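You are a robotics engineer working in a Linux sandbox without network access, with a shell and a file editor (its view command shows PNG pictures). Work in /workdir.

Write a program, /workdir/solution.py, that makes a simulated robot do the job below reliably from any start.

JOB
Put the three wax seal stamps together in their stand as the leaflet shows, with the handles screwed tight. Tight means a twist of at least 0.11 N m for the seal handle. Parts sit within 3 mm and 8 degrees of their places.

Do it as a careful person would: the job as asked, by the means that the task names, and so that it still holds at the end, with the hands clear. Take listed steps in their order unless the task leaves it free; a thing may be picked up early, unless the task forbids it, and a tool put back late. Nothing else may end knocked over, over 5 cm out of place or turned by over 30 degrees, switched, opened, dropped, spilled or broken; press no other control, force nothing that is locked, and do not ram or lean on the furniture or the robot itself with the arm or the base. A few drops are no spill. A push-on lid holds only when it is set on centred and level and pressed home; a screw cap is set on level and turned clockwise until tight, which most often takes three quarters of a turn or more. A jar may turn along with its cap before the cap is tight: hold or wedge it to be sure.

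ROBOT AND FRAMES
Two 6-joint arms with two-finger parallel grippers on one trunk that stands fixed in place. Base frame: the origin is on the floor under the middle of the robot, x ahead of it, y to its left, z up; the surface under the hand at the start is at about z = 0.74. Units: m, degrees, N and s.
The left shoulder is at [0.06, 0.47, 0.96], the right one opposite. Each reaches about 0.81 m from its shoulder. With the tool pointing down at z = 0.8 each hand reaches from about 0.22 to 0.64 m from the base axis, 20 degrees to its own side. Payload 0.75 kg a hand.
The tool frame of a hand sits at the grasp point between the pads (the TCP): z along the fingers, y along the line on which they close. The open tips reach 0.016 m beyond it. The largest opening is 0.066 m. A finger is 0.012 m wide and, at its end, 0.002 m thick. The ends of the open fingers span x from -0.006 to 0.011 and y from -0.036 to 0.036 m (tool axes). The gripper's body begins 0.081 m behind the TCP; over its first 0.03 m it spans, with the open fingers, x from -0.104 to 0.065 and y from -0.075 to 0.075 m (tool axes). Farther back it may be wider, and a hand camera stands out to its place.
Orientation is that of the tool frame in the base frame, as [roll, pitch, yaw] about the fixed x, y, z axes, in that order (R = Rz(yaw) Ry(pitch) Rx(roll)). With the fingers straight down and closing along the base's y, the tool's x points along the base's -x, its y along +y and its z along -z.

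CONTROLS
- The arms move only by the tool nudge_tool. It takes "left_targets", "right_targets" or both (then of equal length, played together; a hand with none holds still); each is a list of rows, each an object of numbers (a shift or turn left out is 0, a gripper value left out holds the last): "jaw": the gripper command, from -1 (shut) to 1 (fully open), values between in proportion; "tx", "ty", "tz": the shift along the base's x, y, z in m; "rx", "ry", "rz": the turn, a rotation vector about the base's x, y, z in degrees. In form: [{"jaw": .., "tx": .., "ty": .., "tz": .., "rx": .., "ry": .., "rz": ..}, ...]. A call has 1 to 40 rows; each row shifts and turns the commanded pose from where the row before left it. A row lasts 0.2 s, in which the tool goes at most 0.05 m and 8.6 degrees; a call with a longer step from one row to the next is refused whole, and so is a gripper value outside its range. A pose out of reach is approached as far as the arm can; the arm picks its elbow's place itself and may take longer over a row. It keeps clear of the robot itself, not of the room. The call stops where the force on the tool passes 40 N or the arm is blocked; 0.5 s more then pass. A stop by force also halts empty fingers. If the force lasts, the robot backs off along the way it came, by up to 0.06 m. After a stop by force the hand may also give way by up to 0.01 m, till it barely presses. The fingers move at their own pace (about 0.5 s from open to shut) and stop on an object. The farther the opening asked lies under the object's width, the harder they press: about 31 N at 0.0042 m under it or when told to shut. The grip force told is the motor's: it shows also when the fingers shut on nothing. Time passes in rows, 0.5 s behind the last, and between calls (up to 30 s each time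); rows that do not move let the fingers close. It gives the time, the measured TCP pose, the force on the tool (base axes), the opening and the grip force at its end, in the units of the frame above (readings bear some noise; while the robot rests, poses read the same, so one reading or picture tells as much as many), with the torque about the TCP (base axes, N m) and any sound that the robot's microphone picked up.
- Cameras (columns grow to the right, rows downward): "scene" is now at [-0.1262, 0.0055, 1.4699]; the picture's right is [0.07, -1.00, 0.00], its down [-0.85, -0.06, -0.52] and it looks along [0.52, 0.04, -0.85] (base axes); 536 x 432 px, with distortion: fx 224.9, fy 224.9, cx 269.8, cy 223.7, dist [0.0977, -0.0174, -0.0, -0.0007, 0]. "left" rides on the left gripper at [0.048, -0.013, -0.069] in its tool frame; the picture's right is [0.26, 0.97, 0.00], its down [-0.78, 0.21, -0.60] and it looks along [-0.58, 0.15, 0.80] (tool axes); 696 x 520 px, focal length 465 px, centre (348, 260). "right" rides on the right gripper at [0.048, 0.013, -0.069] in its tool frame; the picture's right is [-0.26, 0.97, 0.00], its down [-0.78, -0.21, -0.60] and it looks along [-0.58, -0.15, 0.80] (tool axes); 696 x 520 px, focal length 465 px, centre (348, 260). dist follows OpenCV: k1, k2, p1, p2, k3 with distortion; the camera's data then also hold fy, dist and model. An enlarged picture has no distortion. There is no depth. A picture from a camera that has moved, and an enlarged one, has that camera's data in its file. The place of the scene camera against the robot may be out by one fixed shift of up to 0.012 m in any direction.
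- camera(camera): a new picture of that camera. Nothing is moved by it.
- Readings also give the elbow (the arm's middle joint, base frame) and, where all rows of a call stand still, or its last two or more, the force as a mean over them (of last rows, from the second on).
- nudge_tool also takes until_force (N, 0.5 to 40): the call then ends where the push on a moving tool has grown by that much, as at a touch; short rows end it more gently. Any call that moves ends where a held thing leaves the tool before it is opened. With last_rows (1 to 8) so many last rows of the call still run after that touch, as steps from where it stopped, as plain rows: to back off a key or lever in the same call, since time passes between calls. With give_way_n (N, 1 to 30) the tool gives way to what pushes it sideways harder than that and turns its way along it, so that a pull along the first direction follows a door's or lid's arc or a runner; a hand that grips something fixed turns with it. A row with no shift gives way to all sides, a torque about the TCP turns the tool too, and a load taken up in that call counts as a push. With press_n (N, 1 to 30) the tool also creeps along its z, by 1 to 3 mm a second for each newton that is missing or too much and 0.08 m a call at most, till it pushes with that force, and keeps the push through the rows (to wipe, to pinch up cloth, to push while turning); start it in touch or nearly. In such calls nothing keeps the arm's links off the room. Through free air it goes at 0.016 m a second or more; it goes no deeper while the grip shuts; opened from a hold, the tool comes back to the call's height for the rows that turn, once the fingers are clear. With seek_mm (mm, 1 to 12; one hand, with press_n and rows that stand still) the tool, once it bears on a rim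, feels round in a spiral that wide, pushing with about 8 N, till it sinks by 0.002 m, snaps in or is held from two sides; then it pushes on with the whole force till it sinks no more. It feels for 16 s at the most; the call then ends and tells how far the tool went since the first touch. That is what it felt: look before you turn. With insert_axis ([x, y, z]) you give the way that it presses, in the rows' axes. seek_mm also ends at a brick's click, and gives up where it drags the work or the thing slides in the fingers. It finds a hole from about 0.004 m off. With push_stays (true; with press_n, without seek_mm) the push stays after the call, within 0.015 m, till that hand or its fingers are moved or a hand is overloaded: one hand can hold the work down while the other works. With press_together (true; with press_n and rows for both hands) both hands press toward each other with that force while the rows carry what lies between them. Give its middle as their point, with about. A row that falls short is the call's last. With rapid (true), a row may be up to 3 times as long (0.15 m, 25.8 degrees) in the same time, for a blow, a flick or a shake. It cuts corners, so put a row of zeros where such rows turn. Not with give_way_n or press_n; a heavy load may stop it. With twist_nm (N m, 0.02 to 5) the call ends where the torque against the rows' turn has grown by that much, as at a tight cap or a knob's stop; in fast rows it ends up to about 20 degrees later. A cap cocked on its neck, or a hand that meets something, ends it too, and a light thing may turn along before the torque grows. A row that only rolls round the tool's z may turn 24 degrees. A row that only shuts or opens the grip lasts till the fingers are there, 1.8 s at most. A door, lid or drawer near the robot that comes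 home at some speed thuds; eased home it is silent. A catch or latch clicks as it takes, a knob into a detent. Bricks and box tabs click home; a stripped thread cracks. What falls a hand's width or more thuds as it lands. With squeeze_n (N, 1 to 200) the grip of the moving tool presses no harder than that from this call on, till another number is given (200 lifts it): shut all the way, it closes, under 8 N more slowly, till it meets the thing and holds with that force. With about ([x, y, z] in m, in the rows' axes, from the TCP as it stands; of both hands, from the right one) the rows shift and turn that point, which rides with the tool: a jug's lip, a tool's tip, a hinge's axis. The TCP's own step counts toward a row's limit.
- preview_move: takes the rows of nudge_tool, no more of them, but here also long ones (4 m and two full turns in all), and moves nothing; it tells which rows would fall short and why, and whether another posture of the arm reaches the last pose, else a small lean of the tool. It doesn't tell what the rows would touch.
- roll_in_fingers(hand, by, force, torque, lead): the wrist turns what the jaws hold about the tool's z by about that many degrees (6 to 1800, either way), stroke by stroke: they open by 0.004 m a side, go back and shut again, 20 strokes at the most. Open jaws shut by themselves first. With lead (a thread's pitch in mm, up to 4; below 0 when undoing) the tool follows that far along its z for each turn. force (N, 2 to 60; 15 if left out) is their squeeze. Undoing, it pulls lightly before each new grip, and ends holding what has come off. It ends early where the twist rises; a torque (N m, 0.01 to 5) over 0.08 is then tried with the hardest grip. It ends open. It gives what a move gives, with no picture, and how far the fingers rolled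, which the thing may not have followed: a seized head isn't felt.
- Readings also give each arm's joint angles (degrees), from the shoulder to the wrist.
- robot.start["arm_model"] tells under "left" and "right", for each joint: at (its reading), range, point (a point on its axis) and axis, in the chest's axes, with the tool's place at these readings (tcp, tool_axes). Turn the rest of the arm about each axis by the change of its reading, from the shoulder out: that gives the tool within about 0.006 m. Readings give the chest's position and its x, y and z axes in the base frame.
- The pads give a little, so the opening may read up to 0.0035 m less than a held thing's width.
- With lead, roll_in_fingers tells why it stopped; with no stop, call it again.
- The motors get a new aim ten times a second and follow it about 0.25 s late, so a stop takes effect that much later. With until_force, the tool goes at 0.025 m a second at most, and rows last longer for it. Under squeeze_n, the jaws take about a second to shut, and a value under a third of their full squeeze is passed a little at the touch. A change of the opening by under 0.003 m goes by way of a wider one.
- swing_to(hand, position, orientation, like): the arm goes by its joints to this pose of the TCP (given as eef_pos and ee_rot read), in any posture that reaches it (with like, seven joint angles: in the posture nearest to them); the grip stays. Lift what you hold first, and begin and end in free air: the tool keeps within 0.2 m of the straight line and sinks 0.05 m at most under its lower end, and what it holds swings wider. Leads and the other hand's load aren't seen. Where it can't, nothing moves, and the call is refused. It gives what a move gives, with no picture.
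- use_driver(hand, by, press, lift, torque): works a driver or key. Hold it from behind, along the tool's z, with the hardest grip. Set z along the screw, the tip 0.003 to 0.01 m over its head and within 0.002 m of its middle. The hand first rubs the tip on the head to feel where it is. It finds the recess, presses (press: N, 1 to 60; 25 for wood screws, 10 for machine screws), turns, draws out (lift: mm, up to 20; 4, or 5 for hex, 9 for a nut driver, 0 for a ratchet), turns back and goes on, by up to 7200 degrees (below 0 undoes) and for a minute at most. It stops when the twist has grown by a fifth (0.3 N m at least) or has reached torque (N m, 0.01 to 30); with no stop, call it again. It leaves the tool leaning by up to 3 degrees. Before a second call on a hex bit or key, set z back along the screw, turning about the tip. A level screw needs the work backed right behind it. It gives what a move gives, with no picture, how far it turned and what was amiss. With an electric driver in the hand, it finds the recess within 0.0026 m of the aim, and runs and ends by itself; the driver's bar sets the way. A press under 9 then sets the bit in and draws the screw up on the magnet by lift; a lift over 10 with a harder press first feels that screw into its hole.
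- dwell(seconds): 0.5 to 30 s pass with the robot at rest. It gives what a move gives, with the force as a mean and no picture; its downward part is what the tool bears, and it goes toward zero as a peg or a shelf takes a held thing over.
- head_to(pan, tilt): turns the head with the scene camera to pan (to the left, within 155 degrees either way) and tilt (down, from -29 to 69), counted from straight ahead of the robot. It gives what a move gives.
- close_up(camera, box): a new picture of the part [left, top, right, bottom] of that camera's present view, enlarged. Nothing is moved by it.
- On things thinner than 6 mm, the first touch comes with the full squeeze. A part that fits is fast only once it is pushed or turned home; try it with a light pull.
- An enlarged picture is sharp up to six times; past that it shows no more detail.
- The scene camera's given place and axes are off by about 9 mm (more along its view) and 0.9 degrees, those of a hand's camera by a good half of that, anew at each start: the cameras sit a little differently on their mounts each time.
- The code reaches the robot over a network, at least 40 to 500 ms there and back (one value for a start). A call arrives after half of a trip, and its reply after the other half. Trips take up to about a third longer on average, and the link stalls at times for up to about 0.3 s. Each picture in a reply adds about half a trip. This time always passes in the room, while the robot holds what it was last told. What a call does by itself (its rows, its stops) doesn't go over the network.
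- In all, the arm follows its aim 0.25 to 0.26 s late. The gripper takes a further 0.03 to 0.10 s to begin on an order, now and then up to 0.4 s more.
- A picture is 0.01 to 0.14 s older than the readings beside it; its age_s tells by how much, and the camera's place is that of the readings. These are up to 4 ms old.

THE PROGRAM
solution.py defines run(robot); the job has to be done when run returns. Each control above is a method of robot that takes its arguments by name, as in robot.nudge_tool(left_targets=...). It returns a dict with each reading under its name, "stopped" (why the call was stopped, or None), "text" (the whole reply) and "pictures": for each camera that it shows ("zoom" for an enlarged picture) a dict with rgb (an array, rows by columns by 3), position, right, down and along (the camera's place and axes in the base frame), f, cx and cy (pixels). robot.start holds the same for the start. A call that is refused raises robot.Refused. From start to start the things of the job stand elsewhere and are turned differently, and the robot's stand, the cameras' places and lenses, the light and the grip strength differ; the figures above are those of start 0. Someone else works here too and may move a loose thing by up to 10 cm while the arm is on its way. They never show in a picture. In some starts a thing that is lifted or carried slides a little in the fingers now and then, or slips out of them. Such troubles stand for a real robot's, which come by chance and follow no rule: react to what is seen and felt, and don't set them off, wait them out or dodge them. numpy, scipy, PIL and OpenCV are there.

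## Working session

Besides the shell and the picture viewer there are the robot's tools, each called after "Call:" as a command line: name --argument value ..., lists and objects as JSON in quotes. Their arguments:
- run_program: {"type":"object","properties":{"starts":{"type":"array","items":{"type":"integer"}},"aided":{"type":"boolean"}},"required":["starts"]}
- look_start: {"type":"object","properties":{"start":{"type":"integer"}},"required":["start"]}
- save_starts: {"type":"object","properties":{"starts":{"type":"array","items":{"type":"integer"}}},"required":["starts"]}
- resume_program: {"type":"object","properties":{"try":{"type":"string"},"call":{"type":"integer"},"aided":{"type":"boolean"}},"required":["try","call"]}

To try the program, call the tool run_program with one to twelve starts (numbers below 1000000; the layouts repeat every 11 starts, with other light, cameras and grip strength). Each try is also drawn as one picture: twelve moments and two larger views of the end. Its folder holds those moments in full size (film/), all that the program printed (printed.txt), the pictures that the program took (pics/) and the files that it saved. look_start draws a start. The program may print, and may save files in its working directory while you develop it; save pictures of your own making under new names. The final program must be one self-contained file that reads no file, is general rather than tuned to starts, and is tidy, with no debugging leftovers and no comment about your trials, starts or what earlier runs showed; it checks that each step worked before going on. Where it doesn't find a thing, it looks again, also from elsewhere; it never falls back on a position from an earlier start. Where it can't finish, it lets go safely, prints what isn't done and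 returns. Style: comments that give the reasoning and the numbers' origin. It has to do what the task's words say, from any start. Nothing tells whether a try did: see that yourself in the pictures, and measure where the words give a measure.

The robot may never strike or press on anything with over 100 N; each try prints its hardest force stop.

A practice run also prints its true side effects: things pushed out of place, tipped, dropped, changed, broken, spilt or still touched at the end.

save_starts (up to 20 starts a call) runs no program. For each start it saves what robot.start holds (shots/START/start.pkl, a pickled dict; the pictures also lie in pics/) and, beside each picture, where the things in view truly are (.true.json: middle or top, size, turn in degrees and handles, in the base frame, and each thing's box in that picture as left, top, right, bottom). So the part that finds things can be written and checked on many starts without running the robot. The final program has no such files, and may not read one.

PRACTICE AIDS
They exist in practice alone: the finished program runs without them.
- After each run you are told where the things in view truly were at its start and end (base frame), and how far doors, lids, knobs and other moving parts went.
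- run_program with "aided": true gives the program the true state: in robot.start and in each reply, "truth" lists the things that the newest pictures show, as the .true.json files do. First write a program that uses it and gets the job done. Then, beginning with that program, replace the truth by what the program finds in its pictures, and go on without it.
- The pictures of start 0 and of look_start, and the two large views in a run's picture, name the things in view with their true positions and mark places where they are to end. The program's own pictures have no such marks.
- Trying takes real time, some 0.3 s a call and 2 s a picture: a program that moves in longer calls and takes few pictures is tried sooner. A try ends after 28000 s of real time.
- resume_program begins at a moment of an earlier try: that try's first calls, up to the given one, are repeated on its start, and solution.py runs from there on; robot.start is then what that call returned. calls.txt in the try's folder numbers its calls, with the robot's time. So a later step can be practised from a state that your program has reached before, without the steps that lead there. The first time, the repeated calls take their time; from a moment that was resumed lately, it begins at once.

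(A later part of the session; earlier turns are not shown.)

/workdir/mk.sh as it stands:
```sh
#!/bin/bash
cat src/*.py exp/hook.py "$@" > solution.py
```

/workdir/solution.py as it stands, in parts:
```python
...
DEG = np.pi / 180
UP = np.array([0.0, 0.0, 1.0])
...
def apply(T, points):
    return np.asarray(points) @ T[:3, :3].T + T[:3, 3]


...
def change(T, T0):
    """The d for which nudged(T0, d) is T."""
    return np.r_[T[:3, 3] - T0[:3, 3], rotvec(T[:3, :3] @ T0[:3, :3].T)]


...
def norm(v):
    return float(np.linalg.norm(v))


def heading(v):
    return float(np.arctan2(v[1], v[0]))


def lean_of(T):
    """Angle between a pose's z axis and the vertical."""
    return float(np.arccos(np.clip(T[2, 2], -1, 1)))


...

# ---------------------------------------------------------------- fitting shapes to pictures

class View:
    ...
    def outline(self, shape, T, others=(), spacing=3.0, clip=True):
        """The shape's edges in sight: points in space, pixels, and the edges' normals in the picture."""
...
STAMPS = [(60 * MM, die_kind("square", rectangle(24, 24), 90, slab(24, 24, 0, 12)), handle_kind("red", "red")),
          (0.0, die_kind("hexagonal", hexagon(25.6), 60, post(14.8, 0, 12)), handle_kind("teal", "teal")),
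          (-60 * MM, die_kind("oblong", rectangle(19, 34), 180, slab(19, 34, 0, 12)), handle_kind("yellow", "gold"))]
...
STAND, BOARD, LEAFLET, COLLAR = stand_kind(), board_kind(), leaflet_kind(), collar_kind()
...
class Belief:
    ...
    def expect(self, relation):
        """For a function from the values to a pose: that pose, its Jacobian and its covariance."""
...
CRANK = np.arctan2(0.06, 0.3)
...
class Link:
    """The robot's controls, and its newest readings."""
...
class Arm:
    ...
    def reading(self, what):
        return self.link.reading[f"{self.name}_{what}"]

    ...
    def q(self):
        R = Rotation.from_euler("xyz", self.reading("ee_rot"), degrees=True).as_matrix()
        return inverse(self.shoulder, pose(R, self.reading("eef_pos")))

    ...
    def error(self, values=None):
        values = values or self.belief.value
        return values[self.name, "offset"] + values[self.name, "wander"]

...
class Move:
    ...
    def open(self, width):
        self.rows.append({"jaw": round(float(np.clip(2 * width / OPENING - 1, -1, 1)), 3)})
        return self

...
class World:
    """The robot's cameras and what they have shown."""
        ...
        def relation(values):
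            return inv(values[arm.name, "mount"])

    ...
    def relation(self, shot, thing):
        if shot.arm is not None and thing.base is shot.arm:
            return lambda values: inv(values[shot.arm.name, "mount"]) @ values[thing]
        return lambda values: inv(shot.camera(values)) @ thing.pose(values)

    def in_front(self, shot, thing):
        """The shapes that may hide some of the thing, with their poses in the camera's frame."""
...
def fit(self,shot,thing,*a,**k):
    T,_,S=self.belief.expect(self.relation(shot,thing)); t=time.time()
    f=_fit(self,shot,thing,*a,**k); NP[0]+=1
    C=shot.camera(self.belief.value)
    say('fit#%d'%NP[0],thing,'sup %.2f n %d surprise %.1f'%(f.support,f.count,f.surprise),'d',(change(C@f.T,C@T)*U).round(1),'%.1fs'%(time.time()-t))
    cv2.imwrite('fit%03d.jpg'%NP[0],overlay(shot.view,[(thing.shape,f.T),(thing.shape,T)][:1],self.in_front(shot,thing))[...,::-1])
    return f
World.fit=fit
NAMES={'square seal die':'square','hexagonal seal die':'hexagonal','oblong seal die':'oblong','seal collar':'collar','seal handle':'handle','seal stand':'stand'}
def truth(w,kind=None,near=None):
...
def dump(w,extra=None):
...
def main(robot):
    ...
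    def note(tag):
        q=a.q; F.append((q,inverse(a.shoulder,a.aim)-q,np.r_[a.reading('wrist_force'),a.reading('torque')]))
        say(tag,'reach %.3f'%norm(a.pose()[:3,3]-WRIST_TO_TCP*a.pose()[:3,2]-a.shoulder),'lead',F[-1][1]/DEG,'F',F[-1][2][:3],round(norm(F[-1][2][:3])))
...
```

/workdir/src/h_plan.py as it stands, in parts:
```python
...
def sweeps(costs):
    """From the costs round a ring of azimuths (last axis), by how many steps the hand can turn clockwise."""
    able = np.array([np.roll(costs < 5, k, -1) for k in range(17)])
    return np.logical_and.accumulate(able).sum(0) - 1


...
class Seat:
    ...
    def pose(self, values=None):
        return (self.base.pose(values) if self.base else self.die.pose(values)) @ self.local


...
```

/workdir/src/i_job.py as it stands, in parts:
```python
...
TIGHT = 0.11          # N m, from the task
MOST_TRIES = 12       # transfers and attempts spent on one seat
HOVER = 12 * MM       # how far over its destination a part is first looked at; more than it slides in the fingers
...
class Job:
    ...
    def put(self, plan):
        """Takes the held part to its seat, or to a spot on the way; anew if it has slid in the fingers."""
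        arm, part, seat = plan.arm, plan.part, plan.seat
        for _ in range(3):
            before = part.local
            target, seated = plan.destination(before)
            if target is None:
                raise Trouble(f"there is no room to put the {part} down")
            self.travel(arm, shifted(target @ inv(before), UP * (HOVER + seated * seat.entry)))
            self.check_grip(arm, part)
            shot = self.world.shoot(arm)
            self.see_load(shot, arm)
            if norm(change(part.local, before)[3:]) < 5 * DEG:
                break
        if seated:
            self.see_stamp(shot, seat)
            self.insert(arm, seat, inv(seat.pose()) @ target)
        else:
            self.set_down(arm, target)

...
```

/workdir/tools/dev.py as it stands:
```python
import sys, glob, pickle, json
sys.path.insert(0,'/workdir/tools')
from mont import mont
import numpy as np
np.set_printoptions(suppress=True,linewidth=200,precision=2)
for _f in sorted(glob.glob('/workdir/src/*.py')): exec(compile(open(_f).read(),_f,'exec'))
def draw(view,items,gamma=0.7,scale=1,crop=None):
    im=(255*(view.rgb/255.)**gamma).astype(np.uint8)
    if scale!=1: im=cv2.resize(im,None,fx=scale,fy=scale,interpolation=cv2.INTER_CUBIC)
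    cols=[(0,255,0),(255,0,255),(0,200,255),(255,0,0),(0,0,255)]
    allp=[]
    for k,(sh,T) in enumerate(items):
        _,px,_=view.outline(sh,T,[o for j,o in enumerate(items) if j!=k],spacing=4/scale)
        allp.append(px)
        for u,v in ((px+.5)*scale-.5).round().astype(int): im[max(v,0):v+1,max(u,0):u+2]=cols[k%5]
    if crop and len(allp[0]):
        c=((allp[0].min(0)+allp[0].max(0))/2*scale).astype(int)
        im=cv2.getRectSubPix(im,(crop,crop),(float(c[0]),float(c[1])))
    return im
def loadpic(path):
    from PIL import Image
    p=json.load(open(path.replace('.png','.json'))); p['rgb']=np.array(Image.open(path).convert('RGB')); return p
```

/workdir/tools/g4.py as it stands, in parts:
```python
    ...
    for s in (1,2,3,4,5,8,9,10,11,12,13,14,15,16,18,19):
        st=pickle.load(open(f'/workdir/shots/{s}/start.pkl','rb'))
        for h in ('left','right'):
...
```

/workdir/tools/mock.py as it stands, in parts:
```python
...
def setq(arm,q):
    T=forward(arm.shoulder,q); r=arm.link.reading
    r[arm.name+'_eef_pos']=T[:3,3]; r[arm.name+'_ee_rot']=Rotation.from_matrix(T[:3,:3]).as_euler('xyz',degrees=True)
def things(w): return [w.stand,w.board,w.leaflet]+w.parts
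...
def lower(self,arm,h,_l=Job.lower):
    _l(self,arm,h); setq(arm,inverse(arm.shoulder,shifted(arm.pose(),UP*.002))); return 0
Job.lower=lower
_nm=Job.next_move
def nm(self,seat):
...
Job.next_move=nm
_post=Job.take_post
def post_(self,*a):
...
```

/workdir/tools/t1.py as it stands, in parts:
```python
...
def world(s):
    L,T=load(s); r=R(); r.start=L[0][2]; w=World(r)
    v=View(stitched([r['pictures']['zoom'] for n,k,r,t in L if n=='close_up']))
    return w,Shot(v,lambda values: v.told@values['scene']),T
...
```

```bash
cd /workdir && cp exp/hook.py exp/hook_old.py && cat > exp/hook.py <<'EOF'


# ======== dev hooks
import pickle, time, traceback, io, functools
np.set_printoptions(suppress=True,linewidth=200,precision=2)
U=np.r_[[1e3]*3,[1/DEG]*3]
LOG=[]; NP=[0]; NC=[0]; NPIC=[0]; NOW=[0.0]; OUT=open('dbg.txt','w'); JOB=[None]; TRUTH={}; RESUME=None
def say(*a): print('[%d %.0fs]'%(NC[0],NOW[0]),*a,file=OUT,flush=True)
def slim(r):
    r=dict(r); r['pictures']={k:{a:b for a,b in p.items() if a!='rgb'} for k,p in r.get('pictures',{}).items()}; return r
_call=Link.call
def call(self,name,**k):
    try: r=_call(self,name,**k)
    except Exception as e: say('REFUSED',name,e); raise
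    NC[0]+=1; NOW[0]=r.get('time',NOW[0]); NPIC[0]+=len(r.get('pictures',{}))
    if 'truth' in r: TRUTH['now']=r['truth']
    j=JOB[0]
    LOG.append((name,k,slim(r),time.time(),[(a.aim,a.error(),a.q) for a in j.arms] if j else None))
    if r.get('stopped'): say('STOP',r['stopped'])
    for l in r['text'].split('\n'):
        if any(w in l.lower() for w in('sound','heard','click','thud','crack')): say('TEXT',l)
    return r
Link.call=call
NAMES={'square seal die':'square die','hexagonal seal die':'hexagonal die','oblong seal die':'oblong die','seal collar':'collar','seal handle':'handle','seal stand':'stand'}
def truth_of(thing):
    c=apply(thing.pose(),thing.kind.middle)
    ts=[t for t in TRUTH.get('now',[]) if NAMES.get(t['name'],'?') in thing.kind.name]
    return min(ts,key=lambda t:norm(np.array(t['centre'])-c),default=None)
def versus(thing):
    t=truth_of(thing)
    if t is None or thing.kind is STAND: return ''
    return 'err %s tilt %.0f/%s yaw %.0f/%s'%(((apply(thing.pose(),thing.kind.middle)-t['centre'])*1e3).round(1),lean_of(thing.pose())/DEG,t.get('tilt'),heading(thing.pose()[:3,0])/DEG,t.get('yaw'))
def overlay(view,shape,Ts,others):
    im=(255*(view.rgb/255.)**.7).astype(np.uint8)
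    for T,col in zip(Ts,((255,0,255),(0,255,0))):
        for u,v in view.outline(shape,T,others,spacing=5)[1].round().astype(int): im[v:v+1,u:u+2]=col
    return im
_fit=World.fit
def fit(self,shot,thing,*a,**k):
    T,_,S=self.belief.expect(self.relation(shot,thing)); t=time.process_time()
    f=_fit(self,shot,thing,*a,**k); NP[0]+=1
    C=shot.camera(self.belief.value)
    self.last='#%d %s %s sup %.2f n %d sur %.1f d %s %.1fs'%(NP[0],shot.arm.name[0] if shot.arm else 's',thing,f.support,f.count,f.surprise,(change(C@f.T,C@T)*U).round(1),time.process_time()-t)
    if f.count and (shot.arm or f.support<.4): cv2.imwrite('fit%03d.jpg'%NP[0],overlay(shot.view,thing.shape,(T,f.T),self.in_front(shot,thing))[...,::-1],[1,85])
    return f
World.fit=fit
_see=World.see
def see(self,shot,thing,*a,**k):
    r=_see(self,shot,thing,*a,**k); say('    see',r,self.last,versus(thing) if r else ''); return r
World.see=see
def desc(arm):
    T=arm.pose(); az=heading(-np.cross(UP,T[:3,1])); lean=np.arctan2(T[:3,2]@[np.cos(az),np.sin(az),0],-T[2,2])
    return '%s %s az%.0f l%.0f bend%.0f w%.1f F%s M%s'%(arm.name[0],(T[:3,3]*1e3).round(1),az/DEG,lean/DEG,(arm.q[2]-CRANK)/DEG,arm.width*1e3,np.array(arm.reading('wrist_force')).round(0),np.array(arm.reading('torque')))
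def show(x):
    if isinstance(x,Arm): return x.name
    if isinstance(x,Thing): return str(x)
    if isinstance(x,Seat): return 'seat '+x.kind.name
    if isinstance(x,Plan): return 'plan %s %s direct %s'%(x.part,x.part.pose()[:3,3].round(3).tolist(),x.direct)
    if isinstance(x,float): return '%.4f'%x
    return str(x) if isinstance(x,(bool,int,str,type(None))) else '.'
def traced(cls,name):
    f=getattr(cls,name)
    @functools.wraps(f)
    def g(self,*a,**k):
        t=time.process_time()
        if name in('screw','insert','set_down','recover','survey','search','transfer','take_post'): say(name,*map(show,a))
        try: r=f(self,*a,**k)
        except (Trouble,Halted) as e: say(' ',name,'RAISED',e); raise
        arm=next((x for x in (self,)+a if isinstance(x,Arm)),None)
        say(' ',name,'->',show(r),desc(arm) if arm else '','cpu %.1f'%(time.process_time()-t)); return r
    setattr(cls,name,g)
for n in 'next_move transfer reach_for pick lower set_down insert screw recover survey search take_post release'.split(): traced(Job,n)
traced(Arm,'trim')
_tight=Job.is_tight
def is_tight(self,seat):
    r=_tight(self,seat); t=truth_of(seat.part); say('  stroke %.0f'%(seat.turned/DEG),np.array(seat.twists[-1:]),r,t and (t['centre'],t.get('yaw'))); return r
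Job.is_tight=is_tight
class Pk(pickle.Pickler):
    def persistent_id(s,x):
        if isinstance(x,type) and globals().get(x.__name__) is x and x.__name__!='Rotation': return ('g',x.__name__)
        if isinstance(x,Kind): return ('k',x.name)
        if isinstance(x,Shape): return ('s',next(k.name for k in KINDS() if k.shape is x))
        if x is JOB[0].world.link.robot: return ('r','')
def KINDS(): return [STAND,BOARD,LEAFLET,COLLAR]+[k for s in STAMPS for k in s[1:]]
def load(path,robot):
    class Up(pickle.Unpickler):
        def persistent_load(s,p):
            if p[0]=='g': return globals()[p[1]]
            if p[0]=='r': return robot
            k=next(k for k in KINDS() if k.name==p[1]); return k if p[0]=='k' else k.shape
    return Up(open(path,'rb')).load()
def checkpoint(job):
    r=job.world.link.reading; job.world.link.reading=slim(r)
    Pk(open('state%04d.pkl'%NC[0],'wb')).dump(job); job.world.link.reading=r
for n in('next_move','screw'):
    def g(self,*a,_f=getattr(Job,n)):
        checkpoint(self); pickle.dump(LOG,open('log.pkl','wb')); return _f(self,*a)
    setattr(Job,n,g)
_init=Job.__init__
def init(self,robot):
    if RESUME:
        d='/workdir/runs/%s/'%RESUME[0]
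        class R:
            start=pickle.load(open(d+'start.pkl','rb'))
            def __getattr__(s,n): return getattr(robot,n)
        r=R(); vars(self).update(vars(load(d+'state%04d.pkl'%RESUME[1],r))); NC[0]=RESUME[1]; self.begin=lambda:None
        pickle.dump(r.start,open('start.pkl','wb'))
    else:
        _init(self,robot); pickle.dump(robot.start,open('start.pkl','wb'))
    JOB[0]=self
Job.__init__=init
Job.__getstate__=lambda s:{k:v for k,v in vars(s).items() if k!='begin'}
_run=run
def run(robot):
    try: _run(robot)
    except Exception: say(traceback.format_exc()); print('EXC',traceback.format_exc()[-300:])
    finally: pickle.dump(LOG,open('log.pkl','wb')); print('sim %.0f s, %d calls, %d pictures, cpu %.0f'%(NOW[0],NC[0],NPIC[0],time.process_time()))
EOF
sed -i 's/np.roll(costs < 5, k, -1)/np.roll(costs < 3, k, -1)/' src/h_plan.py
./mk.sh && python3 -c "
import importlib.util,sys,os
os.chdir('/tmp')
s=importlib.util.spec_from_file_location('x','/workdir/solution.py'); m=importlib.util.module_from_spec(s); s.loader.exec_module(m)
import pickle
class R: start=pickle.load(open('/workdir/shots/1/start.pkl','rb'))
j=m.Job(R()); m.checkpoint(j); j2=m.load('state0000.pkl',R()); print(j2.seats[0].kind.name, j2.world.belief.rows.keys())
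" && python3 tools/mock.py 23 28 24
```

```text
square die dict_keys([('left', 'offset'), ('left', 'wander'), ('right', 'offset'), ('right', 'wander'), 'table', 'scene', ('left', 'mount'), ('right', 'mount')])
L1 seed 0 ok picks 10 sim 951 pics 88 cpu 13 []
L6 seed 0 ok picks 10 sim 947 pics 88 cpu 19 []
L2 seed 0 ok picks 11 sim 983 pics 92 cpu 19 []
```

Call:
run_program --starts '[6,1,2,9]' --aided true

```text
start 6: the program ran to its end; ended at 1137 s after 455 calls; force stops 0; side effects: none; picture: runs/020_start6/film.png
truly, at the start (base frame, m): square seal die middle [0.516, 0.219, 0.77], turned 88.0 degrees; seal collar middle [0.532, -0.129, 0.755], turned -12.0 degrees; hexagonal seal die middle [0.356, -0.123, 0.761], turned -100.0 degrees; seal collar middle [0.571, 0.212, 0.755], turned 135.0 degrees; oblong seal die middle [0.369, -0.011, 0.761], turned 115.0 degrees; seal collar middle [0.384, -0.196, 0.746], turned 180.0 degrees; seal handle middle [0.561, -0.234, 0.785], turned 24.0 degrees; seal handle middle [0.337, 0.158, 0.776], turned -169.0 degrees; seal handle middle [0.47, 0.109, 0.785], turned -163.0 degrees; seal project board middle [0.515, 0.02, 0.748], turned -90.0 degrees; seal stand middle [0.54, 0.02, 0.76], turned -90.0 degrees
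truly, at the end (base frame, m): square seal die middle [0.541, 0.08, 0.786], turned 87.0 degrees; seal collar middle [0.54, -0.04, 0.792], turned 3.0 degrees; hexagonal seal die middle [0.54, 0.02, 0.786], turned -94.0 degrees; oblong seal die middle [0.54, -0.04, 0.786], turned 88.0 degrees; seal collar middle [0.54, 0.02, 0.792], turned 110.0 degrees; seal handle middle [0.541, 0.08, 0.835], turned 38.0 degrees; seal handle middle [0.54, 0.02, 0.835], turned -100.0 degrees; seal handle middle [0.54, -0.04, 0.835], turned -179.0 degrees
Trouble: the square die has left its seat.
All three stamps stand assembled and tight.
sim 1137 s, 455 calls, 120 pictures, cpu 70

start 1: the program ran to its end; ended at 1483 s after 806 calls; force stops 0; side effects: none; picture: runs/020_start1/film.png
truly, at the start (base frame, m): square seal die middle [0.374, -0.067, 0.761], turned -110.0 degrees; seal collar middle [0.667, 0.317, 0.746], turned -123.0 degrees; hexagonal seal die middle [0.602, 0.198, 0.77], turned 109.0 degrees; seal collar middle [0.478, 0.22, 0.755], turned 77.0 degrees; oblong seal die middle [0.365, 0.316, 0.761], turned 23.0 degrees; seal collar middle [0.622, -0.273, 0.746], turned 40.0 degrees; seal handle middle [0.598, -0.212, 0.785], turned -34.0 degrees; seal handle middle [0.373, 0.188, 0.776], turned -17.0 degrees; seal handle middle [0.52, -0.136, 0.785], turned 78.0 degrees; seal stand middle [0.54, 0.02, 0.76], turned -90.0 degrees; seal project board middle [0.515, 0.02, 0.748], turned -90.0 degrees
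truly, at the end (base frame, m): square seal die middle [0.54, 0.079, 0.786], turned -90.0 degrees; hexagonal seal die middle [0.54, 0.019, 0.786], turned 85.0 degrees; seal collar middle [0.478, 0.22, 0.755], turned 77.0 degrees; oblong seal die middle [0.54, -0.041, 0.786], turned -92.0 degrees; seal handle middle [0.598, -0.212, 0.785], turned -34.0 degrees; seal handle middle [0.54, 0.019, 0.84], turned -72.0 degrees; seal handle middle [0.54, -0.041, 0.84], turned 9.0 degrees
Trouble: the collar doesn't show in the fingers.
Trouble: the collar doesn't show in the fingers.
Trouble: the collar didn't stay where it was put.
Trouble: the collar isn't in the fingers.
Trouble: the collar isn't in the fingers.
Trouble: the collar isn't in the fingers.
Trouble: the collar isn't in the fingers.
Trouble: the collar isn't in the fingers.
Trouble: the collar isn't in the fingers.
Trouble: the collar isn't in the fingers.
Trouble: the collar isn't in the fingers.
Trouble: the collar isn't in the fingers.
Trouble: the collar isn't in the fingers.
Trouble: the collar isn't in the fingers.
Trouble: the collar isn't in the fingers.
Trouble: the collar isn't in the fingers.
Trouble: the collar isn't in the fingers.
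Trouble: the teal handle isn't in the fingers.
Trouble: the teal handle isn't in the fingers.
Trouble: the teal handle isn't in the fingers.
Trouble: the teal handle isn't in the fingers.
Trouble: the teal handle isn't in the fingers.
Trouble: the teal handle isn't in the fingers.
Trouble: the teal handle isn't in the fingers.
Trouble: the teal handle isn't in the fingers.
Trouble: the teal handle isn't in the fingers.
Trouble: the teal handle isn't in the fingers.
Trouble: the teal handle isn't where it was.
Trouble: the teal handle isn't where it was.
Trouble: the teal handle isn't where it was.
Trouble: the teal handle isn't where it was.
Trouble: the teal handle isn't where it was.
Trouble: the teal handle isn't where it was.
Trouble: the teal handle isn't where it was.
Trouble: the teal handle isn't where it was.
Trouble: the teal handle isn't where it was.
Trouble: the teal handle isn't where it was.
Trouble: the teal handle isn't where it was.
Not done: collar, teal handle, red handle, yellow handle
sim 1483 s, 806 calls, 373 pictures, cpu 138

start 2: the program ran to its end; ended at 2385 s after 1286 calls; force stops 0; side effects: none; picture: runs/020_start2/film.png
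truly, at the start (base frame, m): square seal die middle [0.549, -0.187, 0.77], turned -33.0 degrees; seal collar middle [0.384, 0.237, 0.746], turned 91.0 degrees; hexagonal seal die middle [0.58, 0.274, 0.77], turned 142.0 degrees; seal collar middle [0.481, -0.114, 0.755], turned -114.0 degrees; oblong seal die middle [0.345, 0.102, 0.761], turned 65.0 degrees; seal collar middle [0.439, -0.243, 0.755], turned 130.0 degrees; seal handle middle [0.378, -0.062, 0.753], turned 84.0 degrees; seal handle middle [0.315, 0.266, 0.776], turned 136.0 degrees; seal handle middle [0.452, 0.16, 0.785], turned 116.0 degrees; seal project board middle [0.515, 0.02, 0.748], turned -90.0 degrees; seal stand middle [0.54, 0.02, 0.76], turned -90.0 degrees
truly, at the end (base frame, m): square seal die middle [0.268, -0.164, 0.761], turned -59.0 degrees; seal collar middle [0.268, -0.164, 0.767], turned 16.0 degrees; hexagonal seal die middle [0.541, 0.019, 0.786], turned 150.0 degrees; oblong seal die middle [0.54, -0.041, 0.786], turned 88.0 degrees; seal collar middle [0.27, 0.001, 0.746], turned 119.0 degrees; seal handle middle [0.268, -0.164, 0.815], turned 109.0 degrees; seal handle middle [0.315, 0.266, 0.776], turned 136.0 degrees; seal handle middle [0.54, -0.041, 0.835], turned -158.0 degrees
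Trouble: stopped in row 9 (right hand): the held thing left the tool; the commanded pose is now the measured one.
Trouble: the collar isn't where it was.
Trouble: the hexagonal die has left its seat.
Trouble: the hexagonal die isn't where it was.
Trouble: the hexagonal die isn't where it was.
Trouble: the hexagonal die isn't where it was.
Trouble: the hexagonal die isn't where it was.
Trouble: the hexagonal die isn't where it was.
Trouble: the hexagonal die isn't where it was.
Trouble: the hexagonal die isn't where it was.
Trouble: the hexagonal die isn't where it was.
Trouble: the hexagonal die isn't where it was.
Trouble: the hexagonal die isn't where it was.
Trouble: the hexagonal die isn't where it was.
Trouble: the red handle isn't in the fingers.
Trouble: the red handle isn't in the fingers.
Trouble: the red handle isn't in the fingers.
Trouble: the red handle isn't in the fingers.
Trouble: the red handle isn't in the fingers.
Trouble: the red handle isn't in the fingers.
Trouble: the red handle isn't in the fingers.
Trouble: stopped in row 1 (left hand): the held thing left the tool; the commanded pose is now the measured one.
Trouble: the red handle isn't in the fingers.
Trouble: the square die has left its seat.
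Trouble: the red handle didn't stay where it was put.
Trouble: no square die is in sight.
Trouble: stopped in row 6 (right hand): the arm was blocked (upper arm on something outside); the commanded pose is now the measured one.
Trouble: no square die is in sight.
Trouble: the hexagonal die isn't where it was.
Trouble: the hexagonal die isn't where it was.
Trouble: the hexagonal die isn't where it was.
Trouble: the hexagonal die isn't where it was.
Not done: square die, hexagonal die, collar, collar, teal handle, red handle
sim 2384 s, 1286 calls, 699 pictures, cpu 326

start 9: the program ran to its end; ended at 651 s after 330 calls; force stops 0; side effects: none; picture: runs/020_start9/film.png
truly, at the start (base frame, m): square seal die middle [0.422, 0.182, 0.77], turned 87.0 degrees; seal collar middle [0.626, 0.276, 0.748], turned -92.0 degrees; hexagonal seal die middle [0.57, -0.204, 0.77], turned -84.0 degrees; seal collar middle [0.519, 0.284, 0.755], turned -56.0 degrees; oblong seal die middle [0.498, 0.226, 0.77], turned -77.0 degrees; seal collar middle [0.641, -0.131, 0.746], turned 112.0 degrees; seal handle middle [0.336, 0.004, 0.776], turned 31.0 degrees; seal handle middle [0.365, 0.231, 0.776], turned -146.0 degrees; seal handle middle [0.367, -0.19, 0.776], turned -23.0 degrees; seal project board middle [0.515, 0.02, 0.748], turned -90.0 degrees; seal stand middle [0.54, 0.02, 0.76], turned -90.0 degrees
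truly, at the end (base frame, m): square seal die middle [0.272, -0.085, 0.761], turned -22.0 degrees; seal collar middle [0.626, 0.276, 0.748], turned -92.0 degrees; hexagonal seal die middle [0.54, 0.021, 0.786], turned -91.0 degrees; oblong seal die middle [0.54, -0.039, 0.786], turned -92.0 degrees; seal collar middle [0.539, -0.039, 0.792], turned 119.0 degrees; seal handle middle [0.272, -0.085, 0.815], turned -44.0 degrees; seal handle middle [0.365, 0.231, 0.776], turned -146.0 degrees; seal handle middle [0.54, -0.039, 0.835], turned -62.0 degrees
Trouble: the collar is out of reach.
Trouble: the collar is out of reach.
Trouble: the collar has left its seat.
Trouble: the red handle didn't stay where it was put.
Trouble: the collar is out of reach.
Trouble: the collar isn't where it was.
Trouble: the collar is out of reach.
Not done: collar, collar, teal handle, red handle
sim 651 s, 330 calls, 118 pictures, cpu 62
```

```bash
cd /workdir; head -c 9000 runs/020_start6/dbg.txt
```

```text
[12 5s]     see True #1 s stand sup 0.70 n 566 sur 0.0 d [ 1.  -0.  -1.2 -0.1  0.1 -0.1] 0.0s 
[12 5s]     see True #2 s board sup 0.62 n 829 sur 1.7 d [ 0.1 -0.  -1.2  0.1 -0.1  0.1] 0.0s 
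[12 5s]     see True #3 s leaflet sup 0.60 n 621 sur 0.8 d [ 0.3 -0.9 -0.5 -0.1  0.3  0.4] 0.0s 
[12 5s]     see True #4 s red handle sup 0.70 n 70 sur 0.2 d [ 1.3 -0.6 -1.4 -0.   0.   2.8] 0.0s err [  4.9 -24.3  -1.4] tilt 0/0 yaw 2/24.0
[12 5s]     see True #5 s teal handle sup 0.73 n 87 sur 0.1 d [ 0.2  0.  -0.2 -0.  -0.1  3.7] 0.0s err [  6.3 -20.9  -0.1] tilt 0/0 yaw 2/-169.0
[12 5s]     see True #6 s yellow handle sup 0.66 n 84 sur 0.0 d [-0.1  0.   0.1  0.1  0.  -0.2] 0.0s err [  6.2 -22.2  -0. ] tilt 0/0 yaw -1/-163.0
[12 5s]     see True #7 s square die sup 0.52 n 116 sur 0.0 d [ 0.  -0.2 -0.1 -0.  -0.   0.1] 0.0s err [  6.6 -22.5  -0.2] tilt 0/0 yaw -0/88.0
[12 5s]     see True #8 s oblong die sup 0.58 n 139 sur 0.0 d [ 0.1 -0.1 -0.1 -0.  -0.   0.1] 0.0s err [  4.9 -20.8  -0.2] tilt 0/0 yaw 25/115.0
[12 5s]     see True #9 s hexagonal die sup 0.50 n 131 sur 0.0 d [-0.1 -0.  -0.  -0.   0.   0.7] 0.0s err [  3.6 -21.   -0.2] tilt 0/0 yaw 52/-100.0
[12 5s]     see True #10 s collar sup 0.68 n 50 sur 0.0 d [ 0.  -0.   0.  -0.  -0.  -0.4] 0.0s err [  3.6 -23.    0.4] tilt 0/0 yaw 1/-12.0
[12 5s]     see True #11 s collar sup 0.61 n 56 sur 0.0 d [-0.   0.   0.   0.   0.   0.2] 0.0s err [  2.5 -21.9   0.4] tilt 0/0 yaw 1/180.0
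[12 5s]     see True #12 s collar sup 0.71 n 38 sur 0.0 d [ 0.   0.  -0.   0.   0.   0.2] 0.0s err [  7.3 -22.8   0.4] tilt 0/0 yaw -0/135.0
[16 20s] take_post left . -0.3358 0.0000
[18 27s]   take_post -> True l [429.2  15.9 890.5] az-22 l11 bend41 w65.7 F[-1.  3.  3.] M[0.26 0.31 0.02] cpu 0.1
[19 27s]     see None #13 l stand sup 0.24 n 617 sur 2.2 d [ 22.7 -14.8  27.5  -3.1  -3.2   0.1] 0.3s 
[19 27s] take_post left . -1.2085 0.4363
[20 31s]   take_post -> True l [471.7 113.5 861.1] az-67 l20 bend71 w65.7 F[ 2. -2.  6.] M[ 0.27  0.28 -0.11] cpu 0.1
[21 31s]     see None #14 l stand sup 0.26 n 684 sur 5.5 d [12.  19.3  4.6 -2.1  1.1  4.1] 0.3s 
[26 38s] take_post right . 0.3299 0.0000
[28 45s]   take_post -> True r [427.8 -22.2 886.8] az22 l10 bend43 w65.7 F[-14. -18.  -1.] M[-0.21  0.26 -0.04] cpu 0.1
[29 45s]     see True #15 r stand sup 0.75 n 620 sur 12.3 d [-0.2 34.3  6.7 -0.6 -3.4  2.2] 0.3s 
[29 45s]     see True #16 r board sup 0.66 n 201 sur 5.2 d [ 0.6  0.1 -0.5 -0.2  0.1 -0.3] 0.0s 
[29 45s] take_post right . 1.2026 0.4363
[30 50s]   take_post -> True r [ 468.8 -124.3  852.1] az67 l25 bend78 w65.7 F[3. 3. 5.] M[-0.22  0.26  0.11] cpu 0.1
[31 50s]     see True #17 r stand sup 0.72 n 579 sur 8.2 d [-1.  -3.1  1.  -0.3 -0.9 -0.3] 0.2s 
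[31 50s]     see True #18 r board sup 0.71 n 277 sur 2.0 d [ 0.3  0.1 -0.3 -0.  -0.1  0. ] 0.0s 
[32 55s] search
[32 55s]   search -> None  cpu 0.0
[32 55s]   next_move -> plan square die [0.513, 0.223, 0.75] direct True  cpu 1.8
[32 55s] transfer plan square die [0.513, 0.223, 0.75] direct True
[35 62s]     see True #19 l square die sup 0.65 n 230 sur 2.3 d [  7.6 -10.2   0.3  -1.9   0.4   4.2] 0.2s err [1.4 1.6 0.7] tilt 0/0 yaw 2/88.0
[35 62s]     see True #20 l collar sup 0.71 n 56 sur 2.9 d [ 1.7  3.8  0.7 -0.2 -0.3 -1.8] 0.1s err [0.8 2.9 1.3] tilt 0/0 yaw -3/135.0
[35 62s]     see True #21 l yellow handle sup 0.58 n 64 sur 11.1 d [ 3.2 -4.6  3.  -1.   0.1  4.3] 0.1s err [-1.7  3.7  1.5] tilt 0/0 yaw 1/-163.0
[37 66s]     see True #22 l square die sup 0.66 n 318 sur 5.9 d [-1.8 -0.6  0.3  0.3  0.3  0.2] 0.2s err [-1.   4.1  1.5] tilt 0/0 yaw -1/88.0
[38 68s]   reach_for -> True l [514.3 223.3 793. ] az-39 l20 bend83 w23.9 F[11. -6. -7.] M[-0.18 -0.25  0.1 ] cpu 0.6
[40 71s]   pick -> True  cpu 0.6
[42 74s]     see True #23 l square die sup 0.66 n 250 sur 1.6 d [-0.6  0.8  1.  -0.   0.2 -0. ] 0.2s err [0.6 3.5 2. ] tilt 0/0 yaw -0/89.0
[42 74s]     see True #24 l stand sup 0.60 n 560 sur 8.7 d [ 1.4 -0.5  2.8 -0.7 -0.7  0.7] 0.2s 
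[42 74s] insert left seat square die .
[42 74s] take_post right . 0.9013 0.5236
[43 80s]   take_post -> True r [398.3  12.4 824.5] az37 l35 bend75 w65.7 F[2. 4. 5.] M[-0.28  0.11 -0.21] cpu 0.1
[45 82s]     see True #25 l stand sup 0.58 n 568 sur 2.7 d [ 0.3  0.3  0.2 -0.  -0.1 -0. ] 0.0s 
[45 82s]     see True #26 l square die sup 0.67 n 247 sur 0.2 d [-0.  -0.   0.1 -0.2 -0.   0.1] 0.2s err [-2.6  6.  -2.7] tilt 0/1 yaw 0/90.0
[46 82s]     see True #27 r stand sup 0.66 n 934 sur 2.8 d [ 0.2  0.9  1.3 -0.  -0.3  0.2] 0.4s 
[46 82s]     see True #28 r square die sup 0.55 n 285 sur 10.3 d [-0.7  0.3  1.4 -0.2 -0.2  0. ] 0.1s err [-3.9  6.1 -0.7] tilt 0/1 yaw 0/90.0
[50 88s]   trim -> 0.0005 l [537.   85.2 817.3] az-37 l20 bend50 w6.5 F[-8.  8.  1.] M[-0.28 -0.19  0.01] cpu 0.0
[51 90s]   lower -> -0.0009 l [536.7  84.9 804.5] az-37 l20 bend51 w6.4 F[ 3. -3. 10.] M[ 0.44  0.35 -0.03] cpu 0.0
[54 94s]   release -> . l [523.6  95.  843.1] az-37 l19 bend55 w24.4 F[ 14. -12.  -4.] M[-0.18 -0.31 -0.03] cpu 0.0
[54 94s]     see True #29 l stand sup 0.59 n 547 sur 1.5 d [ 0.3 -0.3  0.8 -0.1 -0.   0.1] 0.4s 
[54 94s]     see True #30 l square die sup 0.63 n 194 sur 11.6 d [-0.8  1.4 -4.7 -0.8 -1.3  1.8] 0.1s err [-3.4  5.2 -2.3] tilt 2/0 yaw 2/92.0
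[54 94s]   insert -> None l [523.5  95.2 842.2] az-37 l19 bend55 w24.4 F[ 14. -12.  -4.] M[-0.18 -0.31 -0.03] cpu 1.6
[54 94s]   transfer -> None  cpu 2.6
[54 94s]   next_move -> plan oblong die [0.365, -0.006, 0.739] direct True  cpu 1.4
[54 94s] transfer plan oblong die [0.365, -0.006, 0.739] direct True
[58 107s]     see True #31 r oblong die sup 0.65 n 260 sur 2.6 d [-0.4  2.3 -0.9 -0.1 -0.1 -0.2] 0.2s err [-4.5  7.2 -1.2] tilt 0/0 yaw 25/115.0
[58 107s]     see None #32 r hexagonal die sup 0.00 n 0 sur 0.0 d [0. 0. 0. 0. 0. 0.] 0.0s 
[60 110s]     see True #33 r oblong die sup 0.64 n 360 sur 0.1 d [-0.1 -0.2 -0.2 -0.1 -0.   0. ] 0.2s err [-4.6  7.1 -1.2] tilt 0/0 yaw 25/115.0
[62 114s]   reach_for -> True r [364.6  -4.7 783.5] az78 l25 bend76 w23.9 F[-3. -4. -6.] M[ 0.04 -0.14  0.04] cpu 0.5
[64 117s]   pick -> True  cpu 0.5
[66 120s]     see True #34 r oblong die sup 0.65 n 329 sur 3.6 d [-0.1 -0.5 -1.3  0.6 -0.7  4.4] 0.2s err [-3.9  3.3 -1.9] tilt 1/0 yaw 4/94.0
[66 120s]     see True #35 r stand sup 0.64 n 541 sur 6.6 d [-0.5 -1.6  0.3 -0.1  0.1  0. ] 0.3s 
[66 120s] insert right seat oblong die .
[66 120s] take_post left . -0.6517 0.5236
[68 128s]   take_post -> True l [386.8  17.8 823.1] az-30 l35 bend82 w66.0 F[ 2. -2.  4.] M[0.31 0.04 0.24] cpu 0.1
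[70 130s]     see True #36 r stand sup 0.64 n 525 sur 1.3 d [-0.3  0.   0.2  0.   0.   0. ] 0.3s 
[70 130s]     see True #37 r oblong die sup 0.65 n 332 sur 0.1 d [-0.  -0.   0.   0.   0.   0.2] 0.1s err [-5.8  2.3 -2.1] tilt 0/1 yaw 0/90.0
[71 130s]     see True #38 l stand sup 0.66 n 879 sur 1.3 d [-0.3 -0.8  0.4  0.1 -0.1 -0.1] 0.4s 
[71 130s]     see False #39 l oblong die sup 0.14 n 337 sur 0.2 d [ 0.   0.1 -0.   0.   0.   0. ] 0.0s 
[74 134s]   trim -> 0.0004 r [534.4 -34.8 820.1] az48 l24 bend42 w6.6 F[-20. -19.   1.] M[ 0.23 -0.24  0.  ] cpu 0.0
[75 137s]   lower -> -0.0024 r [533.9 -36.4 810.6] az48 l24 bend43 w6.6 F[-17. -16.   7.] M[ 0.18 -0.33  0.  ] cpu 0.0
[78 140s]   release -> . r [521.6 -49.6 853.6] az49 l23 bend49 w23.7 F[18. 18. -4.] M[ 0.21 -0.29 -0.01] cpu 0.0
[78 140s]     see True #40 r stand sup 0.67 n 513 sur 0.2 d [-0.1 -0.   0.1  0.   0.  -0. ] 0.2s 
[78 140s]     see True #41 r oblong die sup 0.63 n 201 sur 3.8 d [-0.8 -0.8 -2.1  0.9 -0.9  0.1] 0.1s err [-5.3  4.2 -1.9] tilt 1/0 yaw 0/90.0
[78 140s]   insert -> None r [521.7 -49.6 853.5] az49 l23 bend49 w23.7 F[18. 18. -4.] M[ 0.21 -0.29 -0.01] cpu 1.6
[78 140s]   transfer -> None  cpu 2.7
[78 140s]   next_move -> plan hexagonal die [0.349, -0.119, 0.74] direct True  cpu 0.5
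[78 140s] transfer plan hexagonal die [0.349, -0.119, 0.74] direct True
[82 151s]     see True #42 l hexagonal die sup 0.59 n 231 sur 2.9 d [ 2.7 -1.7 -0.5  0.   0.  -2.4] 0.1s err [-4.5  1.6  0.2] tilt 0/0 yaw 50/-100.0
[82 151s]     see None #43 l collar sup 0.08 n 17 sur 0.1 d [-0.1 -0.2  0.2 -0.  -0.  -0. ] 0.0s 
[84 154s]     see True #44 l hexagonal die sup 0.64 n 314 sur 0.6 d [ 0.2  0.1 -0.5  0.1  0.1 -0.1] 0.2s err [-4.1  1.3  0.3] tilt 0/0 yaw 50/-100.0
[86 158s]   reach_for -> True l [ 350.8 -119.8  782. ] az-63 l25 bend37 w24.3 F[ 4. -7.  2.] M[0.32 0.26 0.01] cpu 0.4
[88 161s]   pick -> True  cpu 0.4
[90 165s]     see True #45 l hexagonal die sup 0.62 n 243 sur 0.8 d [-0.5  1.1  0.1  1.5  0.5 -1.6] 0.1s err [-4.2  2.5  1. ] tilt 2/0 yaw 58/-94.0
[90 165s]     see True #46 l stand sup 0.53 n 382 sur 1.9 d [ 1.3 -0.5  1.  -0.1 -0.2  0. ] 0.2s 
[90 165s] insert left seat hexagonal die .
[90 165s] take_post right . 0.6481 0.5236
[92 172s]   take_post -> True r [386.3 -29.2 825.8] az30 l35 bend84 w66.0 F[2. 3. 6.] M[-0.28  0.04 -0.21] cpu 0.1
[94 174s]     see True #47 l stand sup 0.55 n 406 sur 0.6 d [ 0.3 -0.1  0.3 -0.  -0.1 -0. ] 0.3s 
[94 174s]     see True #48 l hexagonal die sup 0.65 n 246 
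```

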